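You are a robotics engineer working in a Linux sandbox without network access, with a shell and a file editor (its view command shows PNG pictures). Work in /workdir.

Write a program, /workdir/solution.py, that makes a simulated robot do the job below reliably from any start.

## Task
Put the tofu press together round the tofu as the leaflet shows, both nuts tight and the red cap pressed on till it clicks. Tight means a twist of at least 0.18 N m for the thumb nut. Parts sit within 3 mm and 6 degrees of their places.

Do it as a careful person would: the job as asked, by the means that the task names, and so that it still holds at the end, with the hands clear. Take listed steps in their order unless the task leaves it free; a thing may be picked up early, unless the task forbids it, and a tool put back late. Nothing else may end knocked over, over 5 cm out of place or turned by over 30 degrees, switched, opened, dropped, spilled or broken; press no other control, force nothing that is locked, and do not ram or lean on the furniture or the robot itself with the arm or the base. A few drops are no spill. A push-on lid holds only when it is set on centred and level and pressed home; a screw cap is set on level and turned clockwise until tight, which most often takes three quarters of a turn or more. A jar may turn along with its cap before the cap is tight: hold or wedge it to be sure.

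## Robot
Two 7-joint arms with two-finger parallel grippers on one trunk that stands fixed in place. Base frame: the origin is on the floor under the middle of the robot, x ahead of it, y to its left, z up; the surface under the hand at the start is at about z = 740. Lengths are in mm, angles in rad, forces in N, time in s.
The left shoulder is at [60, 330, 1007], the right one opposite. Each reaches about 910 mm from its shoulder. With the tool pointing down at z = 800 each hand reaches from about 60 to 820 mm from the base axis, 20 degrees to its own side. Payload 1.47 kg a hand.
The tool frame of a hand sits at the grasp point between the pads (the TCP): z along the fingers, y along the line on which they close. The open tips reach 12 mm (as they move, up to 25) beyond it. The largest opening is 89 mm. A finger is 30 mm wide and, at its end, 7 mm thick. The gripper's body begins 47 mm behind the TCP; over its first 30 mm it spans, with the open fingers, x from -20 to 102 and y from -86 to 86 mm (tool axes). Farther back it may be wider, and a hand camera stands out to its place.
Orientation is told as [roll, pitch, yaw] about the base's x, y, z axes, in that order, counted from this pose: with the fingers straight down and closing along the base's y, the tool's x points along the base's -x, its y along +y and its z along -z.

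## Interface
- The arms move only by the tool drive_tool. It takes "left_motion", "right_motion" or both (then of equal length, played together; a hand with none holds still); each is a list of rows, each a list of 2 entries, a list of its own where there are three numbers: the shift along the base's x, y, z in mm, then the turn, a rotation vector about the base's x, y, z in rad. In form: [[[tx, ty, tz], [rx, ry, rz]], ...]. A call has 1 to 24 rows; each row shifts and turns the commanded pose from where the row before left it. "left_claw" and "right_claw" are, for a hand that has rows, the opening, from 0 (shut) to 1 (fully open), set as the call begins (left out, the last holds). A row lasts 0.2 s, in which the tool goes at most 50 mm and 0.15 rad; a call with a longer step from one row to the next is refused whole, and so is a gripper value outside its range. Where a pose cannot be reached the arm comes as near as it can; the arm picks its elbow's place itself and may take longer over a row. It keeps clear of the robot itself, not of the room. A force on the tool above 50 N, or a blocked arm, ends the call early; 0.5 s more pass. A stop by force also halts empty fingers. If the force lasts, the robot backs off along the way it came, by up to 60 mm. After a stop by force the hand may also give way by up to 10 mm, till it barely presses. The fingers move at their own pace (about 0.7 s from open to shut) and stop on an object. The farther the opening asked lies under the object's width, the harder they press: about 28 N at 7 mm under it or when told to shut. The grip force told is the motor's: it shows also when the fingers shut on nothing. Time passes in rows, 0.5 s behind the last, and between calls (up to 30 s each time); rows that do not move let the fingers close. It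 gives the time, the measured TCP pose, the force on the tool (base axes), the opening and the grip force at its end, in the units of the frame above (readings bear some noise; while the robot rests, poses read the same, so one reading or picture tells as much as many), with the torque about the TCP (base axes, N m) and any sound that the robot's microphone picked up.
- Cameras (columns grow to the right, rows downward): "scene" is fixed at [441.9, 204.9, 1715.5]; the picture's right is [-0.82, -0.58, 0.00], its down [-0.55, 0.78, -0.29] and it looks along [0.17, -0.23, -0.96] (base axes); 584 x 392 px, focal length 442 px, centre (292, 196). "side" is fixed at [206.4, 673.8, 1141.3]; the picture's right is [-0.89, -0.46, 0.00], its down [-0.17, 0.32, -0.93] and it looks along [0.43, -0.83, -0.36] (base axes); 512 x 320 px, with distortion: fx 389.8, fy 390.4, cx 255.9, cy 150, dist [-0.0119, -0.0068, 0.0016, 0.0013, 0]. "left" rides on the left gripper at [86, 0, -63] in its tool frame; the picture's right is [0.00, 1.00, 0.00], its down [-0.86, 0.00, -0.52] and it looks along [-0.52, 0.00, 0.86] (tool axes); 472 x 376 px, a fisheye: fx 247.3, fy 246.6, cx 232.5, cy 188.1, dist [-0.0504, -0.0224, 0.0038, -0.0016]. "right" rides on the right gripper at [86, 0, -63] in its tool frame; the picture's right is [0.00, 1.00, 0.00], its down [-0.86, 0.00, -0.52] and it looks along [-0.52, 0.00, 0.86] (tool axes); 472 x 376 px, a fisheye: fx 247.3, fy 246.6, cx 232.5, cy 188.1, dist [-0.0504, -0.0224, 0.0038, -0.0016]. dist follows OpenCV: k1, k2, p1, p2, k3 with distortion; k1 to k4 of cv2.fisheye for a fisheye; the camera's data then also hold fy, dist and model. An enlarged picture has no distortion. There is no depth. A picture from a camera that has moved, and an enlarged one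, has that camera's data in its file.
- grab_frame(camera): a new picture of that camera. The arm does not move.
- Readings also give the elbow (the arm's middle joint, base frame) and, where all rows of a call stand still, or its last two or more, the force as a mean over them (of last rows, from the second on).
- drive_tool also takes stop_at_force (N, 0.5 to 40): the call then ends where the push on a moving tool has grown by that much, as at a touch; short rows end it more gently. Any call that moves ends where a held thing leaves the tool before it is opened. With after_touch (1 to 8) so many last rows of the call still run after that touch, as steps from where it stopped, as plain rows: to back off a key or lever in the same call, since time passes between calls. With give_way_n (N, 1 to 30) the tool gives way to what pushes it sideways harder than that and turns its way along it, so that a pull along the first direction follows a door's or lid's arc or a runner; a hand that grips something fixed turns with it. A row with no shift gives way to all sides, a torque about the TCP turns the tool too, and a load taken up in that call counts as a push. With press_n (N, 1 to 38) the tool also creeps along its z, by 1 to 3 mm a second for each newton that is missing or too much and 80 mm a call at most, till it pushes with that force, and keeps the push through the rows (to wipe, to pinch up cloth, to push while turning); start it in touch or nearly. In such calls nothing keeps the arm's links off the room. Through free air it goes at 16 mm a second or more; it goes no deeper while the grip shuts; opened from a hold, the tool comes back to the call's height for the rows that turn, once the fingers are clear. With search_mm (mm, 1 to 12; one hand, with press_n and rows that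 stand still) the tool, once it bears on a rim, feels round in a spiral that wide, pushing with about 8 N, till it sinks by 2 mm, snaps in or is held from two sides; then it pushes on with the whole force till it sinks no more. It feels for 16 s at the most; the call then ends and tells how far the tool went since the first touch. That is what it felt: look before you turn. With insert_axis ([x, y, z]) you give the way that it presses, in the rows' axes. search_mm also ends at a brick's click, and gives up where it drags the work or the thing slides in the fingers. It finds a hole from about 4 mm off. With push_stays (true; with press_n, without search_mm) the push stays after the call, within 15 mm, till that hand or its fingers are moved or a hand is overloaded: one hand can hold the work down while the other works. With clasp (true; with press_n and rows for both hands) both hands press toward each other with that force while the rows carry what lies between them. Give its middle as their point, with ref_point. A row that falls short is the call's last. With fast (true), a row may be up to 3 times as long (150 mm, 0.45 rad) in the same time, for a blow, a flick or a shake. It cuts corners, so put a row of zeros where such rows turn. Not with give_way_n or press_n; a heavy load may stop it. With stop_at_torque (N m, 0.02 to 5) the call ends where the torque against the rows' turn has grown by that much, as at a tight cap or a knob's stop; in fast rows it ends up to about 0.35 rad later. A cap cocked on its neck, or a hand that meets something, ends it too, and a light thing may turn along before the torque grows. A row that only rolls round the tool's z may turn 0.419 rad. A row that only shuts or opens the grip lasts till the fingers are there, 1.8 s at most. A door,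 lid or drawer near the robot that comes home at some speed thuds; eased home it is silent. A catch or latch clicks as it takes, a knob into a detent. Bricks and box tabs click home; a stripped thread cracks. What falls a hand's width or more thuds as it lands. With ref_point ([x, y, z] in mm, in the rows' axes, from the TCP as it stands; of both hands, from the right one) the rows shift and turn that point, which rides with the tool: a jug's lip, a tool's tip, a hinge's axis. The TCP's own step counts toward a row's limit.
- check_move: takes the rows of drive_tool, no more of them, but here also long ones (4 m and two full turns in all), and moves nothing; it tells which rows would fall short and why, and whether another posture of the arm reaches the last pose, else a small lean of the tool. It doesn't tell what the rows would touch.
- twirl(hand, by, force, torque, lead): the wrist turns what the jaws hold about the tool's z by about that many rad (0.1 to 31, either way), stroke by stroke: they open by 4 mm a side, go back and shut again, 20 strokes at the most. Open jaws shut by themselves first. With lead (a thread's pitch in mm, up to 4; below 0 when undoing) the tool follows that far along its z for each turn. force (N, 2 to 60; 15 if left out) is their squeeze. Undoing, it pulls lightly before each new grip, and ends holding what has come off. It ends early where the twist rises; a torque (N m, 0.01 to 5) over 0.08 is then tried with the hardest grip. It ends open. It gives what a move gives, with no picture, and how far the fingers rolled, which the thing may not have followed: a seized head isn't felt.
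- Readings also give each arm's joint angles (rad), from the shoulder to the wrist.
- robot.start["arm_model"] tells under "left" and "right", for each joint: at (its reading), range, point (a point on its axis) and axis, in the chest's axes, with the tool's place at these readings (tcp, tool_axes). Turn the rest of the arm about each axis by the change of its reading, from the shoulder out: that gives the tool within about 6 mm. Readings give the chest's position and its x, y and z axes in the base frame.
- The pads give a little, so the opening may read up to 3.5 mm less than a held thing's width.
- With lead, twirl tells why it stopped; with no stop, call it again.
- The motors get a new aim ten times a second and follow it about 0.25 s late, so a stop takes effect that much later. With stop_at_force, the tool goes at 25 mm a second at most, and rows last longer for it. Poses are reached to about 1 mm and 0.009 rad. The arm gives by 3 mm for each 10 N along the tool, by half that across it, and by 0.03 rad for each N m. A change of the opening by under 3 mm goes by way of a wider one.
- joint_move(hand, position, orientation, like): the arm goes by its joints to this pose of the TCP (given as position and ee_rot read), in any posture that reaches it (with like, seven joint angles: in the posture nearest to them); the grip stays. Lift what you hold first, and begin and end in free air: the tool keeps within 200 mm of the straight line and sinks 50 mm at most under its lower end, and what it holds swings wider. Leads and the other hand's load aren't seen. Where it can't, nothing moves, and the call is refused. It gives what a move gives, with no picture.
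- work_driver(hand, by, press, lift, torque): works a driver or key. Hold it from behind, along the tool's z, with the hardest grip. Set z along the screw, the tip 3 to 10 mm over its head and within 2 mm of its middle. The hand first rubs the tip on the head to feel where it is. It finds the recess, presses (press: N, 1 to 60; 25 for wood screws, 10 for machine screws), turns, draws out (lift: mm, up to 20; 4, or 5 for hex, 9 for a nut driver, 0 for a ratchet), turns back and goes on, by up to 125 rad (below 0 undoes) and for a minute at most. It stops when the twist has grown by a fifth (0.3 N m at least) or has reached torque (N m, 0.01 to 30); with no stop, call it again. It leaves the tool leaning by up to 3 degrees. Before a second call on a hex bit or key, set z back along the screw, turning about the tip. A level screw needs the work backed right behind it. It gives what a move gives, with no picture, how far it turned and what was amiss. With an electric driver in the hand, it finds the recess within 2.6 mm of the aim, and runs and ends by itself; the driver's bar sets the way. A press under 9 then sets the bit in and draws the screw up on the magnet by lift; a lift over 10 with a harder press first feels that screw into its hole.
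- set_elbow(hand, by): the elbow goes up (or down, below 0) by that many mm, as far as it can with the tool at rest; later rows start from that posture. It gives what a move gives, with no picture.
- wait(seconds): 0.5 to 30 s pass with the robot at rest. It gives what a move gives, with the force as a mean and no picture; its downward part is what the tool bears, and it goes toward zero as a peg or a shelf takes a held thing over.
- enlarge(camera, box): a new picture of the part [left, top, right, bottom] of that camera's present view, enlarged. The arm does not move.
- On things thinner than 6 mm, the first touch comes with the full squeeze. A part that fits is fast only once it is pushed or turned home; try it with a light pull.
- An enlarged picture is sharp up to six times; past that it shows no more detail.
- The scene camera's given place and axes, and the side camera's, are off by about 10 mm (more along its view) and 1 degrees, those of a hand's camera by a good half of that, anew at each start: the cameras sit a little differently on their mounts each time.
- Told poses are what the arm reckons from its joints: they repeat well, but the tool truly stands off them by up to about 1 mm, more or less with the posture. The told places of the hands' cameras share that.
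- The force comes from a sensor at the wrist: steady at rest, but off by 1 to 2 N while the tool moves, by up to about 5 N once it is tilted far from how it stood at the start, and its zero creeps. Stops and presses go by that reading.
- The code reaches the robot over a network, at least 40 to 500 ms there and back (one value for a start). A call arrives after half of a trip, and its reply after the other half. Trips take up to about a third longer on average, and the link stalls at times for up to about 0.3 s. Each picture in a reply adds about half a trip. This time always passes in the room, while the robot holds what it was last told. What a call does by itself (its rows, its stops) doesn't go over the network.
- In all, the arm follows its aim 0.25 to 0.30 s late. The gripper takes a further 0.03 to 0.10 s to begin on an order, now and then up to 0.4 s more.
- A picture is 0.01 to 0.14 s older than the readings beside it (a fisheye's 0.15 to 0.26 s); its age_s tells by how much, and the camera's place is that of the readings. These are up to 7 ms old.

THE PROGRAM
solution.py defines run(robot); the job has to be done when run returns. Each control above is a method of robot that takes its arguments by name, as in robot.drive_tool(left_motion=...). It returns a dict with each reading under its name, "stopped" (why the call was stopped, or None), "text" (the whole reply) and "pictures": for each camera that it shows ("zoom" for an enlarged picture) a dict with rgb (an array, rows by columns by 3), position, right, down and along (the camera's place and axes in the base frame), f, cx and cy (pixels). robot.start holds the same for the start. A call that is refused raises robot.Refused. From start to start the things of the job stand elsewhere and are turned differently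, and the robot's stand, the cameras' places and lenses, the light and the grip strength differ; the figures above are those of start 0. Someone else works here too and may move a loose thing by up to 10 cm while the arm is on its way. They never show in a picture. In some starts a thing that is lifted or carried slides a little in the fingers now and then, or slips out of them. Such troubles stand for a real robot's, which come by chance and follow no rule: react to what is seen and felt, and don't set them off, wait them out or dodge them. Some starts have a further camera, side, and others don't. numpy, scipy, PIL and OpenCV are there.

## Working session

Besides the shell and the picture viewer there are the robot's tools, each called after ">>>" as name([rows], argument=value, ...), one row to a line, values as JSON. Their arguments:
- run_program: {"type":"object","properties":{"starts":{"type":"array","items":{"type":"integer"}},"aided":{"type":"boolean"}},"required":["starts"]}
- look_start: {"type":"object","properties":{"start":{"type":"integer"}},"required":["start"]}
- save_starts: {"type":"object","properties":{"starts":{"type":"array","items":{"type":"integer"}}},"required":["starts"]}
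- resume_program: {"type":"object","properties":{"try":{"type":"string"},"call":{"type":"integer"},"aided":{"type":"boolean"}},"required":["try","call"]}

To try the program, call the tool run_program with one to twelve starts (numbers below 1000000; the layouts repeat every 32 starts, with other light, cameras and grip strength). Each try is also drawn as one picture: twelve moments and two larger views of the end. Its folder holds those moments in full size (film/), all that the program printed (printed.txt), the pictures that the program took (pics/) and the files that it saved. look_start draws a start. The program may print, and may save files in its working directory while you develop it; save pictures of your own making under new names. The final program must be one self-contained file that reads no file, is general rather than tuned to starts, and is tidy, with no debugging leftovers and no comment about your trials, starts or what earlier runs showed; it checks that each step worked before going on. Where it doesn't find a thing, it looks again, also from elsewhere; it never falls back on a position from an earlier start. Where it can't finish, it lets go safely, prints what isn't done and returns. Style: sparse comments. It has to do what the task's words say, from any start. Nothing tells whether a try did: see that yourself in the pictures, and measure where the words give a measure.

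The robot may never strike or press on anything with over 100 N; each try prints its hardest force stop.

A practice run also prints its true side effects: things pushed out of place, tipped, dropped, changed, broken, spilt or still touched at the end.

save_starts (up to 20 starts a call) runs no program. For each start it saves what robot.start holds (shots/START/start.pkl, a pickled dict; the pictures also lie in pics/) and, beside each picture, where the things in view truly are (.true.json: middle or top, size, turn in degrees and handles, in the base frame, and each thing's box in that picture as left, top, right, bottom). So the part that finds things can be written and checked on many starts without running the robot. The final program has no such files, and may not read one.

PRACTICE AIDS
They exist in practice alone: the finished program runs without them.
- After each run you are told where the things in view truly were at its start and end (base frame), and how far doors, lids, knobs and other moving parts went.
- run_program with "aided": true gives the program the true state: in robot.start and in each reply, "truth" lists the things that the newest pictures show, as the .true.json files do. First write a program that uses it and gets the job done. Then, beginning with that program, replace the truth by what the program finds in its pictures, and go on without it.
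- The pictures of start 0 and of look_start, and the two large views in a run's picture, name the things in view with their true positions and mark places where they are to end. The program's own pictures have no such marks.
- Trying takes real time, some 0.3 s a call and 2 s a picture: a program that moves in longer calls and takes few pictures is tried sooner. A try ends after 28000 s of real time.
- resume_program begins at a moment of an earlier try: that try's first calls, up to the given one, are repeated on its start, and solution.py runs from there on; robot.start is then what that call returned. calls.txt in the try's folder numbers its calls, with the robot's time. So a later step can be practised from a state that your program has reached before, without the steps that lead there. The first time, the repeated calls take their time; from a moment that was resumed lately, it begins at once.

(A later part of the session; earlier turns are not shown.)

View /workdir/runs/015_start5/film.png

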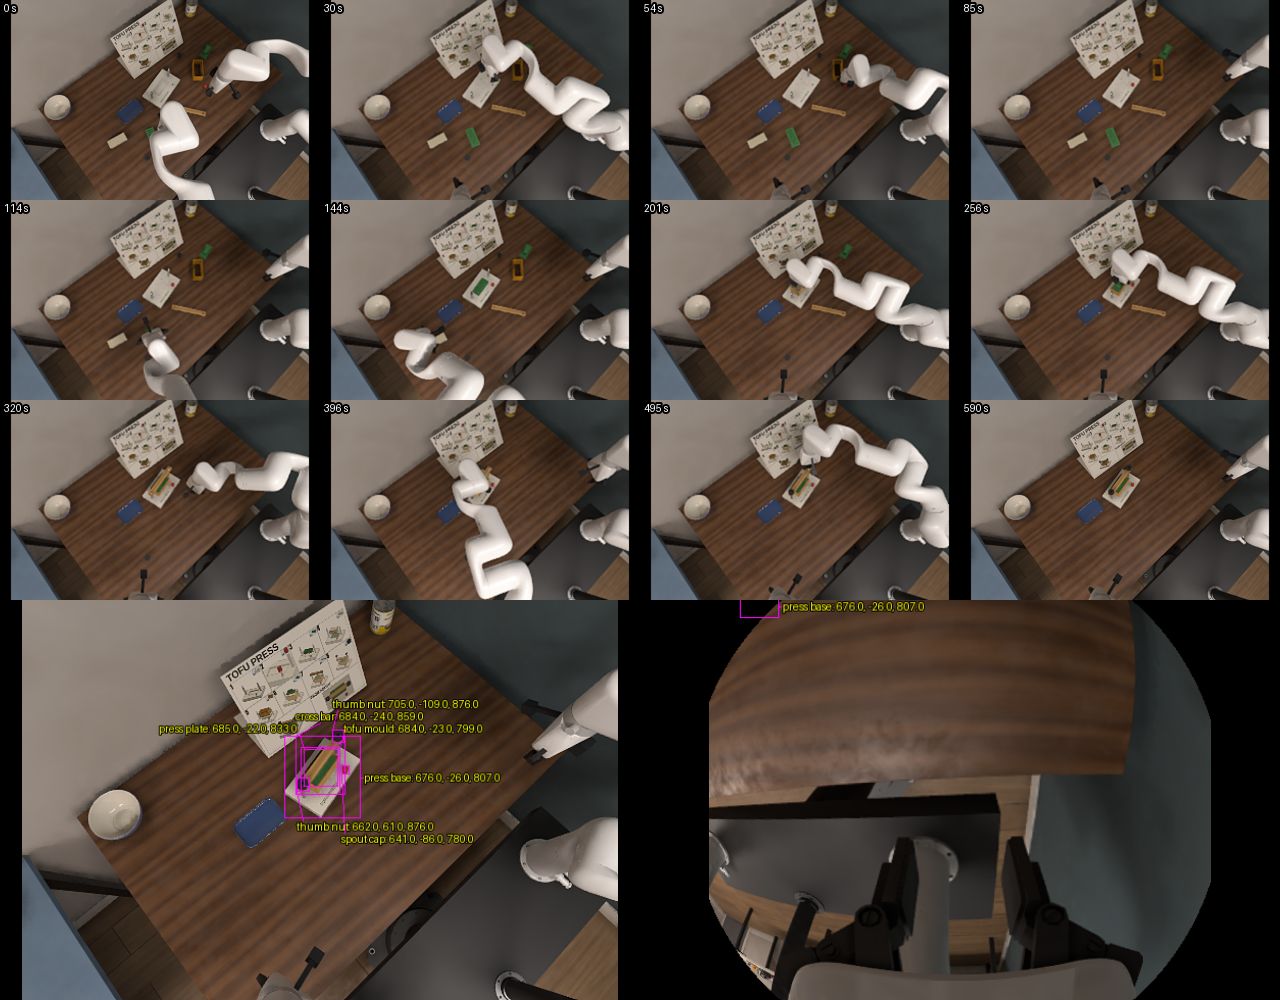

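```bash
cd /workdir; awk -F'[][ ]' '$2>=26 && $2<=215' runs/015_start5/trace.txt | sed 's/ el \[[^]]*\]//; s/{.stop_at_force.: /f/; s/stopped in row/STOP/; s/ (.* hand): the force.*//; s/ j7 [-0-9.]*//' | grep -v "look\|leaflet\|dish" | cut -c1-150
```

```text
[26 37s]    fit nut 1.00 [419.7 303.9 744.9] 28.8 [0.1 0.1] d [-1.3  0.2  4.9] err [-1.3 -2.   4.9] 0.3 tilt 0
[26 37s] == mount cap real 76
[26 37s] -- take cap real 76
[27 37s] chose right tilt 0 cost 0.00 
[28 49s]   . r 16 [ 206.5  159.6 -160. ]  [506.2, -240.0, 847.2] F [0.1, 0.0, 0.0] M -0.01 w 88.8 0.2 
[29 50s]   . r 1 [0. 0. 0.] {'right_claw': 38.0} [506.0, -240.1, 847.0] F [0.2, 0.1, -0.2] M 0.0 w 37.5 0.1 
[30 50s]    fit cap 0.97 [ 506.  -239.5  740. ] -5.7 [ 0. -0.] d [-0.7  1.1 -0. ] err [ 1.  -0.5 -0. ] 1.5 tilt 0
[30 50s]    fit grid 0.26 [494.  207.5 740. ] 162.0 [ 0. -0.] d [ 7.4 -2.8 -0. ] err [ 7.  -4.5 -0. ] 1.0 tilt 0
[30 50s]    fit mould 1.00 [ 613.5 -274.9  739.9] 137.3 [-0.  0.] d [-1.   1.6 -0.1] err [ 1.5  0.1 -0.1] 0.3 tilt 0
[30 50s]    fit bar 0.73 [464.4 -56.  739.9] 36.0 [0. 0.] d [-0.1  0.5 -0.1] err [ 0.4 -2.  -0.1] 1.0 tilt 0
[31 50s] chose right tilt 0 cost 0.00 
[32 54s]   . r 4 [ -0.    0.6 -51. ]  [506.1, -240.0, 795.8] F [0.2, 0.4, -0.1] M 0.0 w 37.5 0.0 
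[33 55s]   . r 2 [-0.1  0.2 -1.9]  [506.5, -240.0, 794.3] F [0.1, 0.3, 0.0] M -0.01 w 37.5 0.0 
[34 56s]   . r 2 [-0.2  0.2 -2.1]  [505.6, -239.5, 792.3] F [0.1, 0.0, -0.1] M 0.01 w 37.5 0.1 
[35 58s]   . r 8 [  0.4  -0.  -22.3] f4} [506.0, -239.1, 769.4] F [0.2, 0.1, 0.1] M 0.0 w 37.5 0.0 
[36 60s]   . r 1 [0. 0. 0.] {'right_claw': 13.0} [506.1, -239.0, 769.6] F [0.3, 0.2, -0.1] M 0.0 w 19.7 22.0 
[37 61s]   . r 3 [ 0.  0. 25.]  [506.0, -239.4, 794.6] F [0.1, 0.2, -0.2] M 0.01 w 19.7 22.3 
[37 61s] -- insert right real 102
[38 65s]   . r 14 [136.7 150.8  38. ]  [643.0, -88.1, 832.6] F [0.0, 0.2, -0.1] M 0.0 w 19.7 21.8 
[39 65s]    moved spout cap [642. -87. 813.] -65.0 1
[39 65s]    fit cap 1.00 [643.4 -87.9 803.4] 59.6 [-0.3  0. ] d [-0.  -0.   0.4] err [ 1.4 -0.9  0.4] 0.8 tilt 1
[39 65s]    fit base 0.90 [676.3 -27.1 740. ] -75.5 [-0. -0.] d [-0.7  0.6 -0. ] err [ 0.3 -0.1  0.5] 0.5 tilt 0
[40 67s]   . r 3 [ -1.    0.2 -17.4]  [641.9, -88.1, 815.2] F [0.3, 0.0, -0.3] M 0.0 w 19.7 22.0 
[41 68s]   . r 2 [ 0.   0.1 -2. ]  [642.1, -88.3, 813.3] F [0.0, 0.3, -0.2] M 0.0 w 19.7 21.7 
[42 71s]   . r 12 [  0.    0.  -17.1] f3} [642.5, -87.9, 800.8] F [0.2, -0.1, 0.2] M 0.0 w 19.7 21.8 STOP 11
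[43 74s]   . r 19 [  0.   0. -18.] f16} [642.6, -88.0, 799.5] F [0.3, 0.4, 0.6] M -0.02 w 19.7 21.4 STOP 14
[44 75s]   . r 1 [0. 0. 0.] {'right_claw': 31.7} [641.8, -88.0, 799.6] F [0.0, 0.2, -0.2] M -0.01 w 32.1 0.0 
[45 77s]   . r 5 [ 0.  0. 65.]  [642.0, -87.9, 864.4] F [0.1, 0.1, -0.1] M -0.01 w 32.1 0.1 
[45 77s] -- verify right cap real 130
[46 77s]    moved spout cap [642. -87. 780.] -64.0 0
[46 77s]    fit base 0.86 [676.4 -26.8 739.8] -75.5 [-0. -0.] d [ 0.2  0.3 -0.2] err [0.4 0.1 0.3] 0.5 tilt 0
[46 77s]    fit cap 1.00 [642.5 -87.4 769.8] -80.4 [-0. -0.] d [ 0.1  0.1 -0. ] err [ 0.5 -0.4 -0.2] -5.1 tilt 0
[48 77s]    fit nut 0.29 [822.9 633.1 746.4] 43.8 [0. 0.] d [-2.1 -2.8  6.4] err [401.9 327.1   6.4] 15.3 tilt 0
[48 77s] == mount grid real 136
[48 77s] -- take grid real 136
[49 85s]   . r 19 [-342.  -312.1  142.6]  [300.3, -399.7, 1007.3] F [0.0, 0.1, -0.3] M 0.0 w 32.1 0.1 
[49 85s] -- calibrate left real 142
[50 90s]   . l 21 [ 337.8 -438.   -67.4]  [638.2, -38.6, 940.0] F [-0.1, 0.4, -0.1] M 0.0 w 88.8 0.0 
[51 90s]    fit base 0.91 [672.9 -27.7 729.2] -75.3 [ 0.3 -0.1] d [ 11.9  -2.5 -10.8] err [ -2.7  -0.8 -10.3] 0.7 tilt 0
[52 94s]   . l 13 [-1.3 -8.9  0. ]  [636.8, -47.2, 939.5] F [0.0, 0.0, 0.1] M 0.01 w 88.8 0.0 
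[53 94s]    fit base 0.93 [675.9 -28.8 729.5] -75.2 [-0.1  0.3] d [ -0.4   1.  -10.5] err [ -0.2  -1.5 -10. ] 0.8 tilt 0
[54 99s]   . l 13 [18.5 28.7  0.5]  [655.9, -19.0, 940.0] F [-0.2, -0.1, 0.3] M 0.01 w 88.8 0.0 
[55 99s]    fit base 0.93 [678.3 -26.5 729.8] -75.2 [-0.4 -0. ] d [ -2.1   8.1 -10.2] err [ 1.8  0.5 -9.7] 0.8 tilt 0
[56 102s]   . l 13 [18.3 33.8  0. ]  [674.6, 15.7, 940.1] F [-0.3, 0.3, 0.1] M 0.0 w 88.8 0.1 
[57 102s]    fit base 0.92 [677.  -23.2 729.1] -75.2 [-0.5 -0.7] d [ -1.7  -5.4 -10.9] err [  0.4   3.  -10.4] 0.8 tilt 0
[58 107s]   . l 13 [-4.3  0.6 -0.1]  [669.6, 16.2, 940.0] F [-0.2, 0.1, -0.1] M 0.01 w 88.8 0.0 
[59 107s]    fit base 0.92 [673.5 -23.6 728.9] -75.2 [ 0.2 -0.8] d [  1.   -1.6 -11.1] err [ -2.3   2.5 -10.6] 0.8 tilt 0
[60 107s] chose left tilt 20 cost 0.50 
[61 114s]   . l 22 [-177.   192.1  -95.1]  [492.0, 208.7, 845.1] F [0.0, -0.3, 1.7] M 0.02 w 88.8 0.1 
[62 115s]   . l 1 [0. 0. 0.] {'left_claw': 67.0} [492.0, 208.7, 845.0] F [0.1, -0.3, 1.6] M 0.02 w 66.7 0.1 
[63 115s]    fit grid 0.97 [485.9 211.3 739.7] 161.7 [-0.  0.] d [-0.6  1.  -0.3] err [-1.1 -0.7 -0.3] 0.7 tilt 0
[63 115s]    fit tofu 1.00 [602.  372.1 740. ] 78.0 [-0.  0.] d [-0.9  0.2  0. ] err [-2.   0.1  0. ] 0.0 tilt 0
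[63 115s]    fit nut 0.98 [419.9 305.  740. ] 28.7 [-0.  0.] d [-0.   0.8  0. ] err [-1.1 -1.   0. ] 0.2 tilt 0
[64 115s] chose left tilt 20 cost 0.50 
[65 117s]   . l 4 [ -0.1   0.6 -53.5]  [492.0, 208.9, 791.4] F [0.2, -0.2, 1.5] M 0.02 w 66.7 0.0 
[66 118s]   . l 2 [-0.   0.2 -1.9]  [492.0, 209.3, 789.7] F [0.1, -0.3, 1.7] M 0.02 w 66.7 0.0 
[67 120s]   . l 6 [  5.3  -1.8 -15.7] f4} [497.4, 207.7, 774.2] F [0.0, -0.3, 1.6] M 0.03 w 66.7 0.0 
[68 122s]   . l 1 [0. 0. 0.] {'left_claw': 42.0} [497.2, 207.9, 773.9] F [-0.3, -0.6, 5.1] M 0.05 w 49.7 27.3 
[69 123s]   . l 3 [ 0.  0. 25.]  [497.6, 207.8, 799.8] F [0.5, 0.0, 1.2] M 0.0 w 49.7 27.3 
[69 123s] -- insert left real 192
[70 127s]   . l 17 [ 188.3 -243.1   27.4]  [685.6, -35.2, 826.2] F [-0.6, -0.8, 0.7] M 0.02 w 49.7 27.2 
[71 127s]    moved drain grid [684. -24. 801.] 104.0 0
[71 127s]    fit grid 1.00 [682.7 -24.  792.6] 104.7 [-0.2  0.4] d [-0.1 -0.3  0.6] err [-1.4  0.  -0.4] 0.7 tilt 0
[71 127s]    fit base 0.75 [674.5 -26.7 740. ] -75.3 [0. 0.] d [-0.8 -0.8  0. ] err [-1.5  0.3  0.5] 0.7 tilt 0
[71 127s]    fit base 0.75 [674.5 -26.7 740. ] -75.3 [0. 0.] d [-0.8 -0.8  0. ] err [-1.5  0.3  0.5] 0.7 tilt 0
[72 129s]   . l 3 [ -0.4  -0.9 -12.6]  [685.3, -36.3, 814.4] F [-0.5, -0.6, 0.5] M 0.02 w 49.7 27.2 
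[73 130s]   . l 2 [-0.   0.1 -2.4]  [685.3, -36.3, 811.6] F [-0.4, -0.8, 0.8] M 0.01 w 49.7 27.5 
[74 131s]   . l 2 [-0.   0.1 -2. ]  [685.0, -36.9, 810.0] F [-0.6, -0.8, 1.0] M 0.02 w 49.7 27.9 
[75 132s]   . l 2 [ 0.1  0.2 -2.1]  [685.1, -36.4, 807.2] F [-0.4, -0.9, 0.9] M 0.02 w 49.7 27.8 
[76 135s]   . l 9 [  0.    0.  -12.6] f3} [685.4, -36.5, 798.4] F [-0.3, -0.7, 1.7] M 0.02 w 49.7 27.9 STOP 9
[77 136s]   . l 1 [0. 0. 0.] {'left_claw': 61.7} [685.4, -36.5, 798.5] F [-0.4, -0.7, 1.4] M 0.01 w 61.6 0.1 
[78 138s]   . l 5 [ 0.  0. 65.]  [684.8, -35.8, 863.5] F [-0.5, -0.9, 1.5] M 0.01 w 61.6 0.0 
[78 138s] -- verify left grid real 214
[79 138s]    moved drain grid [684. -25. 772.] 104.0 0
[79 138s]    fit base 0.80 [674.3 -26.7 739.9] -75.4 [ 0.1 -0. ] d [-0.2  0.  -0.1] err [-1.7  0.3  0.4] 0.6 tilt 0
[79 138s]    fit grid 0.98 [681.7 -25.  763.8] -75.4 [0.1 0. ] d [-0.3 -0.4 -0.1] err [-2.3 -0.  -0.2] 0.6 tilt 0
[80 138s] == mount tofu real 218
[80 138s] -- take tofu real 218
[81 138s] chose left tilt 10 cost 0.17 
[82 144s]   . l 19 [-81.5 413.6   0.2]  [602.9, 376.9, 863.9] F [-0.3, -0.3, 0.6] M 0.0 w 61.6 0.0 
[83 146s]   . l 1 [0. 0. 0.] {'left_claw': 63.0} [602.8, 376.9, 864.0] F [-0.5, -0.3, 0.5] M 0.01 w 63.7 0.1 
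[84 146s]    fit tofu 0.99 [603.4 372.  740.1] 78.1 [0. 0.] d [ 1.4 -0.1  0.1] err [-0.6  0.   0.1] 0.1 tilt 0
[84 146s]    fit nut 0.93 [420.  304.6 740. ] 28.7 [-0.  0.] d [ 0.1 -0.3 -0. ] err [-1.  -1.4  0. ] 0.2 tilt 0
[85 146s] chose left tilt 10 cost 0.17 
[86 148s]   . l 4 [  1.8   0.8 -53.1]  [604.6, 378.2, 810.5] F [-0.4, -0.2, 0.5] M 0.0 w 63.7 0.0 
[87 149s]   . l 2 [ 0.  -0.2 -1.8]  [605.5, 377.6, 808.4] F [-0.6, -0.2, 0.3] M 0.01 w 63.7 0.0 
[88 152s]   . l 12 [ -2.1  -5.6 -32.5] f4} [602.8, 372.0, 776.1] F [-0.8, -0.3, 0.7] M 0.01 w 63.7 0.0 
[89 153s]   . l 1 [0. 0. 0.] {'left_claw': 43.4} [602.9, 371.8, 776.4] F [-0.2, -0.5, 1.0] M 0.0 w 44.8 2.8 
[90 154s]   . l 3 [ 0.  0. 25.]  [602.2, 371.3, 800.5] F [-1.3, -0.9, -1.1] M 0.02 w 44.8 2.7 
[90 154s] -- insert left real 237
[91 159s]   . l 20 [  80.  -396.3   38.7]  [682.8, -23.9, 839.1] F [-0.4, -0.4, -0.9] M 0.01 w 44.8 2.7 
[92 159s]    moved firm tofu block [684. -24. 821.] 104.0 0
[92 159s]    fit tofu 0.99 [682.9 -24.1 802.9] 104.7 [ 0.  -0.3] d [ 0.2 -0.6  0.1] err [-1.1 -0.2 -0.1] 0.7 tilt 0
[92 159s]    fit base 0.81 [674.9 -27.  740.1] -75.3 [0.1 0. ] d [ 0.6 -0.3  0.2] err [-1.   0.   0.6] 0.7 tilt 0
[93 161s]   . l 3 [ -0.3  -0.6 -16.8]  [682.8, -24.4, 822.7] F [-0.5, -0.3, -1.0] M 0.01 w 44.8 2.6 
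[94 162s]   . l 2 [-0.2 -0.1 -2.2]  [682.7, -24.7, 820.8] F [-0.4, -0.4, -0.7] M 0.01 w 44.8 2.7 
[95 164s]   . l 6 [ 0.   0.  -7.5] f3} [683.0, -25.1, 816.5] F [-0.5, -0.3, 1.2] M 0.02 w 44.8 3.0 STOP 6
[96 165s]   . l 1 [0. 0. 0.] {'left_claw': 56.8} [682.5, -24.5, 816.5] F [-0.5, -0.3, 0.7] M 0.02 w 56.4 0.0 
[97 167s]   . l 5 [ 0.  0. 65.]  [682.5, -25.0, 881.9] F [-0.6, -0.4, 1.0] M 0.02 w 56.4 0.1 
[97 167s] -- verify left tofu real 257
[98 167s]    moved firm tofu block [684. -25. 798.] 104.0 0
[98 167s]    fit base 0.90 [674.5 -26.5 739.9] -75.3 [ 0.1 -0. ] d [-0.4  0.5 -0.2] err [-1.4  0.5  0.4] 0.7 tilt 0
[98 167s]    fit tofu 0.99 [682.7 -24.9 780. ] -75.1 [ 0.1 -0. ] d [ 0.4 -0.5  0. ] err [-1.2  0.1 -0. ] 0.9 tilt 0
[99 167s] == mount mould real 261
[99 167s] -- take mould real 261
[100 174s]   . l 22 [-382.5  425.   125.1]  [300.2, 400.1, 1006.5] F [-0.2, 0.1, 0.3] M 0.0 w 56.4 0.0 
[101 174s] chose right tilt 10 cost 0.17 
[102 178s]   . r 17 [ 309.   128.6 -123.7]  [609.5, -271.0, 883.7] F [0.1, 0.3, -0.5] M -0.02 w 32.1 0.0 
[103 180s]   . r 1 [0. 0. 0.] {'right_claw': 76.0} [609.4, -271.0, 883.8] F [0.0, 0.4, -0.3] M -0.02 w 76.4 0.0 
[104 180s]    fit mould 0.95 [ 612.8 -275.6  739.9] 137.3 [-0. -0.] d [-0.7 -0.7 -0. ] err [ 0.8 -0.6 -0.1] 0.3 tilt 0
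[104 180s]    fit base 0.87 [672.6 -26.5 739.9] -75.3 [ 0.1 -0. ] d [-2.  -0.1  0. ] err [-3.3  0.5  0.4] 0.7 tilt 0
[104 180s]    fit plate 1.00 [ 679.8 -428.6  740. ] 107.0 [ 0. -0.] d [-1.4 -0.4  0. ] err [ 1.8 -1.6  0. ] -0.0 tilt 0
[104 180s]    fit bar 0.81 [465.4 -64.  740. ] 36.8 [-0.  0.] d [ 0.9 -7.4 -0. ] err [  1.4 -10.   -0. ] 1.8 tilt 0
[104 180s]    fit nut 0.87 [ 773.3 -271.6  740. ] 51.3 [0. 0.] d [-1.6  0.6  0. ] err [1.3 0.4 0. ] 0.8 tilt 0
[105 180s] chose right tilt 10 cost 0.17 
[106 182s]   . r 4 [ -0.7  -0.8 -53.2]  [608.7, -271.4, 830.3] F [0.2, 0.2, -0.3] M -0.02 w 76.4 0.0 
[107 183s]   . r 2 [-0.  -0.2 -1.9]  [608.5, -271.6, 828.2] F [0.2, 0.3, -0.1] M -0.01 w 76.4 0.1 
[108 186s]   . r 11 [  4.3  -4.  -31.6] f4} [612.6, -276.8, 796.8] F [0.2, 0.2, -0.4] M -0.01 w 76.4 0.1 
[109 188s]   . r 1 [0. 0. 0.] {'right_claw': 52.0} [612.9, -276.6, 797.2] F [1.1, 0.6, 1.9] M 0.0 w 58.1 16.2 
[110 189s]   . r 3 [ 0.  0. 25.]  [612.6, -276.1, 822.1] F [0.2, 0.1, -0.9] M -0.02 w 58.1 16.3 
[110 189s] -- insert right real 287
[111 193s]   . r 14 [ 68.2 250.9  74.1]  [680.9, -25.5, 895.6] F [0.5, 0.3, -1.0] M -0.03 w 58.1 16.6 
[112 193s]    moved tofu mould [680. -24. 868.] 105.0 0
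[112 193s]    fit mould 1.00 [681.4 -25.1 838.2] 104.8 [-0.3  0.3] d [ 0.6 -0.2 -0. ] err [ 1.2 -0.9 -0.8] -0.2 tilt 0
[112 193s]    fit base 0.93 [677.2 -28.  740. ] -75.4 [ 0.1 -0. ] d [ 4.6 -1.4  0.1] err [ 1.3 -1.   0.5] 0.6 tilt 0
[113 194s]   . r 3 [  3.9  -1.2 -16.2]  [685.2, -26.6, 879.7] F [0.2, 0.4, -0.9] M -0.02 w 58.1 16.4 
[114 195s]   . r 2 [-0.2 -0.  -2.2]  [685.3, -26.7, 877.5] F [0.3, 0.4, -0.8] M -0.02 w 58.1 16.3 
[115 201s]   . r 24 [  0.    0.  -35.4] f3} [684.6, -26.6, 840.9] F [0.2, 0.2, -0.9] M -0.02 w 58.1 16.2 
[116 204s]   . r 12 [  0.    0.  -17.7] f3} [684.9, -26.4, 827.2] F [0.2, 0.3, 0.2] M -0.01 w 58.1 16.4 STOP 12
[117 205s]   . r 1 [0. 0. 0.] {'right_claw': 70.1} [685.0, -26.4, 827.1] F [0.4, 0.4, 0.0] M -0.03 w 70.5 0.0 
[118 207s]   . r 5 [-2.7 -1.3 65. ]  [682.2, -28.1, 892.3] F [0.2, 0.3, 0.0] M -0.02 w 70.5 0.1 
[118 207s] -- verify right mould real 314
[119 207s]    moved tofu mould [684. -25. 799.] 105.0 0
[119 207s]    fit base 0.94 [677.2 -27.7 739.9] -75.4 [ 0. -0.] d [ 0.   0.3 -0.1] err [ 1.2 -0.7  0.4] 0.6 tilt 0
[119 207s]    fit mould 0.95 [685.3 -25.2 769.7] -75.2 [0. 0.] d [ 0.3  0.4 -0.2] err [ 1.3 -0.2 -0.3] -0.2 tilt 0
[120 207s] == mount plate real 318
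[120 207s] -- take plate real 318
[121 207s] chose right tilt 0 cost 0.00 
[122 213s]   . r 17 [  -2.4 -400.5  -31.4]  [679.5, -428.7, 860.8] F [0.2, 0.4, -0.2] M -0.02 w 70.5 0.0 
[123 214s]   . r 1 [0. 0. 0.] {'right_claw': 42.0} [679.4, -428.7, 860.9] F [0.3, 0.4, -0.2] M -0.01 w 42.4 0.0 
[124 214s]    fit plate 0.79 [ 678.  -426.3  739.9] 107.2 [-0.  0.] d [-1.8  2.3 -0.1] err [-0.   0.7 -0.1] 0.2 tilt 0
[124 214s]    fit plate 0.79 [ 678.  -426.3  739.9] 107.1 [-0.  0.] d [-0.9  0.2 -0.1] err [-0.   0.7 -0.1] 0.1 tilt 0
[124 214s]    fit base 0.49 [674.1 -24.8 740. ] -76.3 [ 0. -0.] d [-3.1  2.8  0. ] err [-1.8  2.2  0.5] -0.3 tilt 0
[124 214s]    fit bar 0.32 [462.9 -60.6 740. ] 37.1 [-0.  0.] d [-2.5  3.4  0. ] err [-1.1 -6.6 -0. ] 2.1 tilt 0
[124 214s]    fit nut 0.79 [ 772.  -272.5  740. ] 51.2 [0. 0.] d [-1.3 -0.9 -0. ] err [ 0.  -0.5 -0. ] 0.7 tilt 0
[125 214s] chose right tilt 0 cost 0.00 
[126 217s]   . r 4 [ -1.4   2.4 -53.1]  [677.7, -426.0, 807.7] F [0.3, 0.1, -0.2] M -0.01 w 42.4 0.3 
[127 218s]   . r 2 [ 0.1 -0.2 -1.9]  [678.4, -426.5, 806.1] F [0.3, 0.4, -0.2] M -0.01 w 42.4 0.0 
[128 221s]   . r 9 [ -0.4   0.2 -25.3] f4} [678.6, -426.1, 780.7] F [0.3, 0.3, -0.2] M -0.02 w 42.4 0.1 
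[129 222s]   . r 1 [0. 0. 0.] {'right_claw': 17.0} [678.7, -426.2, 780.9] F [0.2, 0.4, -0.2] M -0.01 w 17.3 0.1 
[129 222s] !! SETBACK the plate is not in the fingers
[129 222s] -- clear_hands real 337
[130 223s]   . r 1 [0. 0. 0.] {'right_claw': 29.3} [678.7, -426.2, 780.9] F [0.2, 0.3, -0.2] M -0.01 w 29.2 0.0 
[131 228s]   . r 20 [-378.7   26.2  226.1]  [299.8, -400.4, 1006.8] F [0.5, 0.1, -0.3] M -0.01 w 29.2 0.0 
[131 228s] -- search plate real 342
[132 228s]    moved press plate [ 730. -412.  757.] -75.0 0
[133 228s]    fit plate 0.96 [ 738.4 -421.7  726.5] 105.4 [-0.1  0.1] d [  5.3  -7.9 -13.5] err [  8.4  -9.7 -13.5] 0.4 tilt 0
[133 228s] == mount plate real 346
[133 228s] -- take plate real 346
[134 228s] chose right tilt 0 cost 0.00 
[135 234s]   . r 20 [ 434.1  -13.2 -145.9]  [733.8, -412.8, 860.6] F [0.2, 0.1, -0.1] M -0.02 w 29.2 0.0 
[136 236s]   . r 1 [0. 0. 0.] {'right_claw': 42.0} [733.8, -412.8, 860.8] F [0.3, 0.2, -0.1] M -0.02 w 42.4 0.0 
[137 236s]    fit plate 0.76 [ 730.6 -412.4  739.9] 105.3 [0. 0.] d [-3.3  1.2 -0.1] err [ 0.6 -0.4 -0.1] 0.3 tilt 0
[137 236s]    fit plate 0.76 [ 730.6 -412.4  739.9] 105.3 [0. 0.] d [-0.8  2.6 -0.1] err [ 0.6 -0.4 -0.1] 0.3 tilt 0
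[137 236s]    fit base 0.48 [674.1 -25.4 739.9] -75.7 [ 0. -0.] d [-3.1  2.3 -0. ] err [-1.9  1.6  0.4] 0.3 tilt 0
[137 236s]    fit bar 0.41 [470.8 -60.6 740. ] 40.2 [-0. -0.] d [5.4 3.4 0. ] err [ 6.8 -6.6 -0. ] 5.2 tilt 0
[138 236s] chose right tilt 0 cost 0.00 
[139 238s]   . r 4 [ -3.2   0.4 -53. ]  [730.6, -412.6, 807.6] F [0.2, 0.3, -0.4] M -0.02 w 42.4 0.0 
[140 239s]   . r 2 [ 0.   0.1 -1.9]  [730.8, -412.7, 805.9] F [0.4, 0.4, -0.1] M -0.02 w 42.4 0.0 
[141 242s]   . r 9 [ -0.2   0.3 -25.1] f4} [730.9, -412.3, 781.1] F [0.3, 0.3, -0.2] M -0.01 w 42.4 0.1 
[142 243s]   . r 1 [0. 0. 0.] {'right_claw': 17.0} [730.9, -412.3, 781.2] F [0.4, 0.2, -0.1] M -0.01 w 24.0 21.9 
[143 245s]   . r 3 [ 0.  0. 25.]  [730.2, -412.8, 805.7] F [0.0, 0.2, -1.2] M -0.01 w 24.0 21.7 
[143 245s] -- insert right real 366
[144 249s]   . r 19 [-45.2 387.2  86.5]  [685.1, -25.1, 892.8] F [0.2, 0.4, -0.6] M -0.01 w 24.0 21.7 
[145 249s]    moved press plate [685. -25. 868.] -76.0 0
[145 249s]    fit plate 0.92 [685.4 -25.4 850.2] 105.0 [ 0.1 -0.1] d [ 0.4 -0.2 -1.4] err [ 0.4 -0.4 -0.8] 1.0 tilt 0
[145 249s]    fit base 0.89 [677.1 -27.6 739.8] -75.4 [-0. -0.] d [-0.1  0.1 -0.2] err [ 1.1 -0.6  0.3] 0.6 tilt 0
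[146 251s]   . r 3 [ -0.6  -0.1 -16.4]  [684.6, -24.8, 875.7] F [0.3, 0.2, -0.9] M -0.01 w 24.0 21.4 
[147 252s]   . r 2 [-0.1 -0.2 -1.6]  [684.6, -25.0, 874.3] F [0.2, 0.2, -0.9] M -0.01 w 24.0 21.5 
[148 256s]   . r 13 [  0.    0.  -18.9] f3} [685.1, -25.1, 857.2] F [0.3, 0.0, 0.5] M -0.01 w 24.0 21.6 STOP 13
[149 257s]   . r 1 [0. 0. 0.] {'right_claw': 36.0} [684.0, -25.7, 857.1] F [0.5, 0.1, -0.2] M -0.02 w 36.5 0.1 
[150 258s]   . r 5 [ 0.  0. 65.]  [684.4, -25.4, 921.6] F [0.3, 0.4, -0.2] M -0.01 w 36.5 0.1 
[150 258s] -- verify right plate real 388
[151 258s]    moved press plate [685. -25. 833.] -76.0 0
[151 258s]    fit base 0.86 [677.3 -27.5 739.8] -75.4 [-0. -0.] d [0.2 0.1 0. ] err [ 1.3 -0.5  0.3] 0.6 tilt 0
[151 258s]    fit plate 0.89 [686.3 -26.3 815.8] -75.6 [-0. -0.] d [ 1.2 -0.8 -0. ] err [ 1.3 -1.3 -0.2] 0.4 tilt 0
[153 258s]    fit nut 0.25 [189.9 -26.3 724.4] 1.1 [0. 0.] d [  1.7  -3.2 -15.6] err [-231.1 -332.3  -15.6] 17.6 tilt 0
[153 258s] == mount bar real 394
[153 258s] -- take bar real 394
[154 258s] chose right tilt 10 cost 0.17 
[155 266s]   . r 20 [-221.8  -40.7  -76.4]  [462.3, -65.8, 845.4] F [0.3, 0.3, -0.2] M -0.02 w 36.5 0.0 
[156 267s]   . r 1 [0. 0. 0.] {'right_claw': 44.0} [462.3, -65.8, 845.4] F [0.2, 0.3, -0.2] M -0.01 w 44.3 0.1 
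[157 267s]    fit bar 0.95 [464.5 -54.6 740. ] 35.6 [-0. -0.] d [-0.9  9.4  0. ] err [ 0.5 -0.6  0. ] 0.6 tilt 0
[158 267s] chose right tilt 10 cost 0.17 
[159 269s]   . r 1 [-0.7  9.1 -0.1]  [461.6, -56.7, 845.3] F [0.1, -0.2, -0.1] M 0.01 w 44.3 0.0 
[160 270s]   . r 4 [  0.   0. -53.]  [461.6, -56.5, 792.4] F [0.2, 0.0, -0.2] M -0.02 w 44.3 0.0 
[161 272s]   . r 2 [ 0.  -0.1 -2.1]  [461.6, -56.6, 790.4] F [0.4, 0.2, -0.1] M -0.01 w 44.3 0.0 
[162 274s]   . r 7 [  2.9   2.  -20.1] f4} [464.8, -54.2, 770.7] F [0.1, -0.1, -0.2] M 0.0 w 44.3 0.1 
[163 275s]   . r 1 [0. 0. 0.] {'right_claw': 19.0} [464.4, -54.3, 770.6] F [0.4, 0.0, -0.2] M -0.01 w 25.9 21.5 
[164 277s]   . r 3 [ 0.  0. 25.]  [463.9, -54.6, 794.4] F [0.3, 0.3, -0.9] M -0.01 w 25.9 22.6 
[164 277s] -- insert right real 413
[165 280s]   . r 15 [221.2  29.2 134. ]  [685.6, -25.4, 929.3] F [0.3, -0.1, -0.8] M -0.01 w 25.9 21.7 
[166 280s]    moved cross bar [685. -25. 907.] 104.0 0
[166 280s]    fit bar 0.92 [685.4 -25.8 898.6] 104.8 [ 0.  -0.3] d [-0.3 -0.3 -0.1] err [ 0.4 -0.9 -0.4] 0.8 tilt 0
[166 280s]    fit base 1.00 [676.7 -27.8 739.8] -75.4 [-0. -0.] d [-0.7 -0.3 -0. ] err [ 0.6 -0.8  0.3] 0.6 tilt 0
[167 282s]   . r 3 [ -1.    0.2 -13.8]  [684.7, -25.3, 915.6] F [0.4, 0.1, -0.5] M -0.01 w 25.9 22.1 
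[168 283s]   . r 2 [-0.   0.1 -2.1]  [684.4, -25.5, 912.8] F [0.0, 0.0, -0.7] M -0.01 w 25.9 22.8 
[169 284s]   . r 2 [ 0.1  0.1 -1.8]  [684.6, -25.6, 911.5] F [0.4, -0.1, -0.3] M -0.01 w 25.9 21.7 
[170 285s]   . r 2 [ 0.   0.1 -2. ]  [684.4, -25.3, 909.2] F [0.4, 0.2, -0.7] M -0.01 w 25.9 21.6 
[171 287s]   . r 21 [  0.    0.  -30.7] f3} [684.6, -25.2, 903.3] F [0.2, 0.0, -0.7] M -0.01 w 25.9 22.1 STOP 6
[172 288s]   . r 3 [ 0.   0.  25.2]  [684.8, -24.9, 927.8] F [0.3, 0.2, -0.7] M -0.01 w 25.9 22.0 
[173 288s]    fit bar 0.93 [684.8 -25.8 897.6] 104.7 [ 0.4 -0.1] d [ 0.5 -0.4  0.5] err [ 0.8 -0.9 -0.4] 0.7 tilt 0
[173 288s]    fit base 1.00 [676.9 -27.8 739.7] -75.4 [-0.  0.] d [ 0.2 -0.1 -0. ] err [ 0.9 -0.8  0.2] 0.6 tilt 0
[174 290s]   . r 3 [ -0.4   0.1 -12.9]  [684.0, -24.8, 914.9] F [0.2, 0.1, -0.7] M -0.01 w 25.9 22.0 
[175 291s]   . r 2 [ 0.2 -0.  -2. ]  [684.2, -24.8, 912.6] F [0.3, 0.1, -0.6] M 0.0 w 25.9 22.4 
[176 292s]   . r 2 [ 0.1 -0.  -1.9]  [684.3, -24.7, 911.1] F [0.1, 0.0, -0.7] M -0.01 w 25.9 22.1 
[177 293s]   . r 2 [ 0.  -0.  -2.1]  [684.3, -24.7, 908.9] F [0.3, 0.1, -0.8] M 0.0 w 25.9 21.8 
[178 298s]   . r 21 [  0.   0. -31.] f3} [684.4, -24.5, 881.6] F [0.3, 0.0, 0.2] M -0.01 w 25.9 21.7 STOP 20
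[179 299s]   . r 1 [0. 0. 0.] {'right_claw': 37.9} [684.4, -24.6, 882.0] F [0.1, 0.2, -0.3] M -0.01 w 38.1 0.1 
[180 301s]   . r 5 [ 0.  0. 65.]  [684.3, -25.3, 946.8] F [0.5, 0.0, -0.3] M -0.01 w 38.1 0.1 
[180 301s] -- verify right bar real 453
[181 301s]    moved cross bar [684. -25. 859.] 104.0 0
[181 301s]    fit base 0.97 [676.7 -27.8 739.7] -75.4 [-0.  0.] d [-0.2  0.1 -0. ] err [ 0.6 -0.8  0.2] 0.6 tilt 0
[181 301s]    fit bar 0.98 [684.7 -25.1 850.6] -75.4 [-0. -0.] d [ 0.4  0.7 -0.1] err [ 0.7 -0.1 -0.4] 0.6 tilt 0
[182 301s] == mount nut real 457
[182 301s] -- take nut real 457
[183 301s] chose right tilt 0 cost 0.00 relay
[184 307s]   . r 14 [  83.  -246.8 -102.2]  [767.9, -272.5, 844.7] F [0.4, -0.1, 0.0] M -0.01 w 38.1 0.0 
[185 308s]   . r 1 [0. 0. 0.] {'right_claw': 49.4} [767.8, -272.4, 844.5] F [0.2, 0.0, 0.0] M -0.02 w 49.1 0.2 
[186 308s]    fit nut 0.99 [ 772.6 -272.2  740. ] 50.5 [ 0. -0.] d [-0.8 -0.6 -0. ] err [ 0.6 -0.2 -0. ] -0.0 tilt 0
[187 308s] chose right tilt 0 cost 0.00 relay
[188 310s]   . r 4 [  4.8   0.2 -50.9]  [772.5, -271.8, 794.3] F [0.3, 0.4, -0.1] M -0.01 w 49.1 0.1 
[189 311s]   . r 2 [ 0.  -0.2 -2.4]  [772.7, -271.3, 791.3] F [0.1, 0.5, -0.2] M -0.03 w 49.1 0.1 
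[190 312s]   . r 2 [-0.  -0.3 -1.9]  [772.6, -272.2, 789.6] F [0.2, 0.1, -0.3] M -0.02 w 49.1 0.1 
[191 314s]   . r 7 [ -0.  -0. -19.] f4} [772.6, -272.7, 770.5] F [0.3, 0.2, 0.0] M -0.02 w 49.1 0.0 
[192 315s]   . r 1 [0. 0. 0.] {'right_claw': 24.4} [772.7, -272.7, 770.7] F [0.2, 0.3, 0.0] M -0.02 w 31.3 24.9 
[193 316s]   . r 3 [ 0.  0. 25.]  [772.3, -272.5, 794.9] F [0.3, 0.4, -0.6] M -0.02 w 31.3 24.3 
[193 316s] -- lay_down right real 474
[195 320s]   . r 13 [-240.3  112.   -12.2]  [532.6, -160.2, 783.3] F [0.3, 0.5, -0.6] M -0.01 w 31.3 24.4 
[196 324s]   . r 15 [  0.   0. -14.] f2.5} [533.0, -160.5, 770.8] F [0.3, 0.7, -0.1] M -0.03 w 31.3 25.2 STOP 15
[197 325s]   . r 1 [0. 0. 0.] {'right_claw': 43.3} [532.1, -159.9, 770.9] F [0.3, 0.3, -0.4] M -0.03 w 43.5 0.0 
[198 326s]   . r 5 [ 0.  0. 65.]  [533.0, -160.5, 835.6] F [0.2, 0.1, -0.3] M -0.02 w 43.5 0.1 
[198 326s] -- take nut real 490
[199 330s]   . r 17 [-233.  -239.5  171.4]  [299.3, -399.6, 1007.3] F [0.3, 0.3, -0.3] M -0.02 w 43.5 0.2 
[200 330s] chose left tilt 0 cost 0.00 
[201 336s]   . l 24 [ 232.8 -560.1 -161.9]  [532.0, -159.6, 844.4] F [-0.2, -0.1, 0.0] M 0.01 w 56.4 0.1 
[202 337s]   . l 1 [0. 0. 0.]  [532.2, -159.6, 844.8] F [-0.3, -0.1, 0.2] M 0.01 w 56.4 0.0 
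[203 338s]   . l 1 [0. 0. 0.] {'left_claw': 49.4} [532.2, -159.6, 844.8] F [-0.4, -0.2, 0.2] M 0.01 w 49.7 0.0 
[204 338s]    moved thumb nut [ 533. -160.  749.] -17.0 0
[204 338s]    fit nut 0.92 [ 531.8 -158.7  740.1] 51.1 [-0. -0.] d [-1.2  1.3  0.1] err [-1.2  1.3  0.1] 0.6 tilt 0
[204 338s]    fit base 0.73 [676.  -23.2 739.7] -75.3 [-0.  0.] d [-0.7  4.6  0. ] err [-0.   3.9  0.2] 0.7 tilt 0
[205 338s] chose left tilt 0 cost 0.00 
[206 340s]   . l 4 [ -0.4   0.9 -51.1]  [531.7, -158.8, 793.4] F [-0.1, 0.1, 0.3] M 0.01 w 49.7 0.1 
[207 342s]   . l 2 [ 0.   0.1 -1.9]  [531.7, -158.8, 791.4] F [-0.2, 0.0, 0.2] M 0.02 w 49.7 0.0 
[208 343s]   . l 2 [ 0.   0.  -1.9]  [531.8, -158.5, 789.3] F [-0.3, -0.1, 0.3] M 0.01 w 49.7 0.1 
[209 345s]   . l 7 [ -0.   -0.2 -18.6] f4} [532.0, -159.0, 770.7] F [-0.4, -0.3, 0.5] M 0.01 w 49.7 0.0 
[210 346s]   . l 1 [0. 0. 0.] {'left_claw': 24.4} [531.9, -158.8, 770.3] F [-0.3, -0.1, 0.2] M 0.01 w 31.6 24.7 
[211 348s]   . l 3 [ 0.  0. 25.]  [531.6, -158.4, 795.6] F [-0.4, 0.0, -0.3] M 0.0 w 31.6 24.8 
[211 348s] -- insert left real 516
[212 354s]   . l 24 [120.  200.5 135. ]  [651.2, 41.8, 930.5] F [-0.5, 0.0, 0.1] M 0.01 w 31.6 25.1 
[213 355s]   . l 5 [10.4 17.4 -2.7]  [662.2, 58.3, 928.0] F [-0.4, 0.0, 0.0] M 0.02 w 31.6 24.4 
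[214 355s]    moved thumb nut [663.  59. 906.] 171.0 1
[214 355s]    fit nut 0.98 [662.2  58.  897.2] -120.5 [-0.   0.3] d [-0.2 -0.  -0.5] err [-0.8 -0.9  0.2] 1.0 tilt 1
[214 355s]    fit base 0.85 [675.3 -26.8 739.8] -75.2 [-0.  0.] d [-1.4  1.   0.1] err [-0.7  0.2  0.3] 0.8 tilt 0
[215 357s]   . l 3 [ -1.6   2.2 -12.4]  [660.3, 60.9, 914.9] F [-0.4, -0.1, 0.0] M 0.01 w 31.6 24.8 
```

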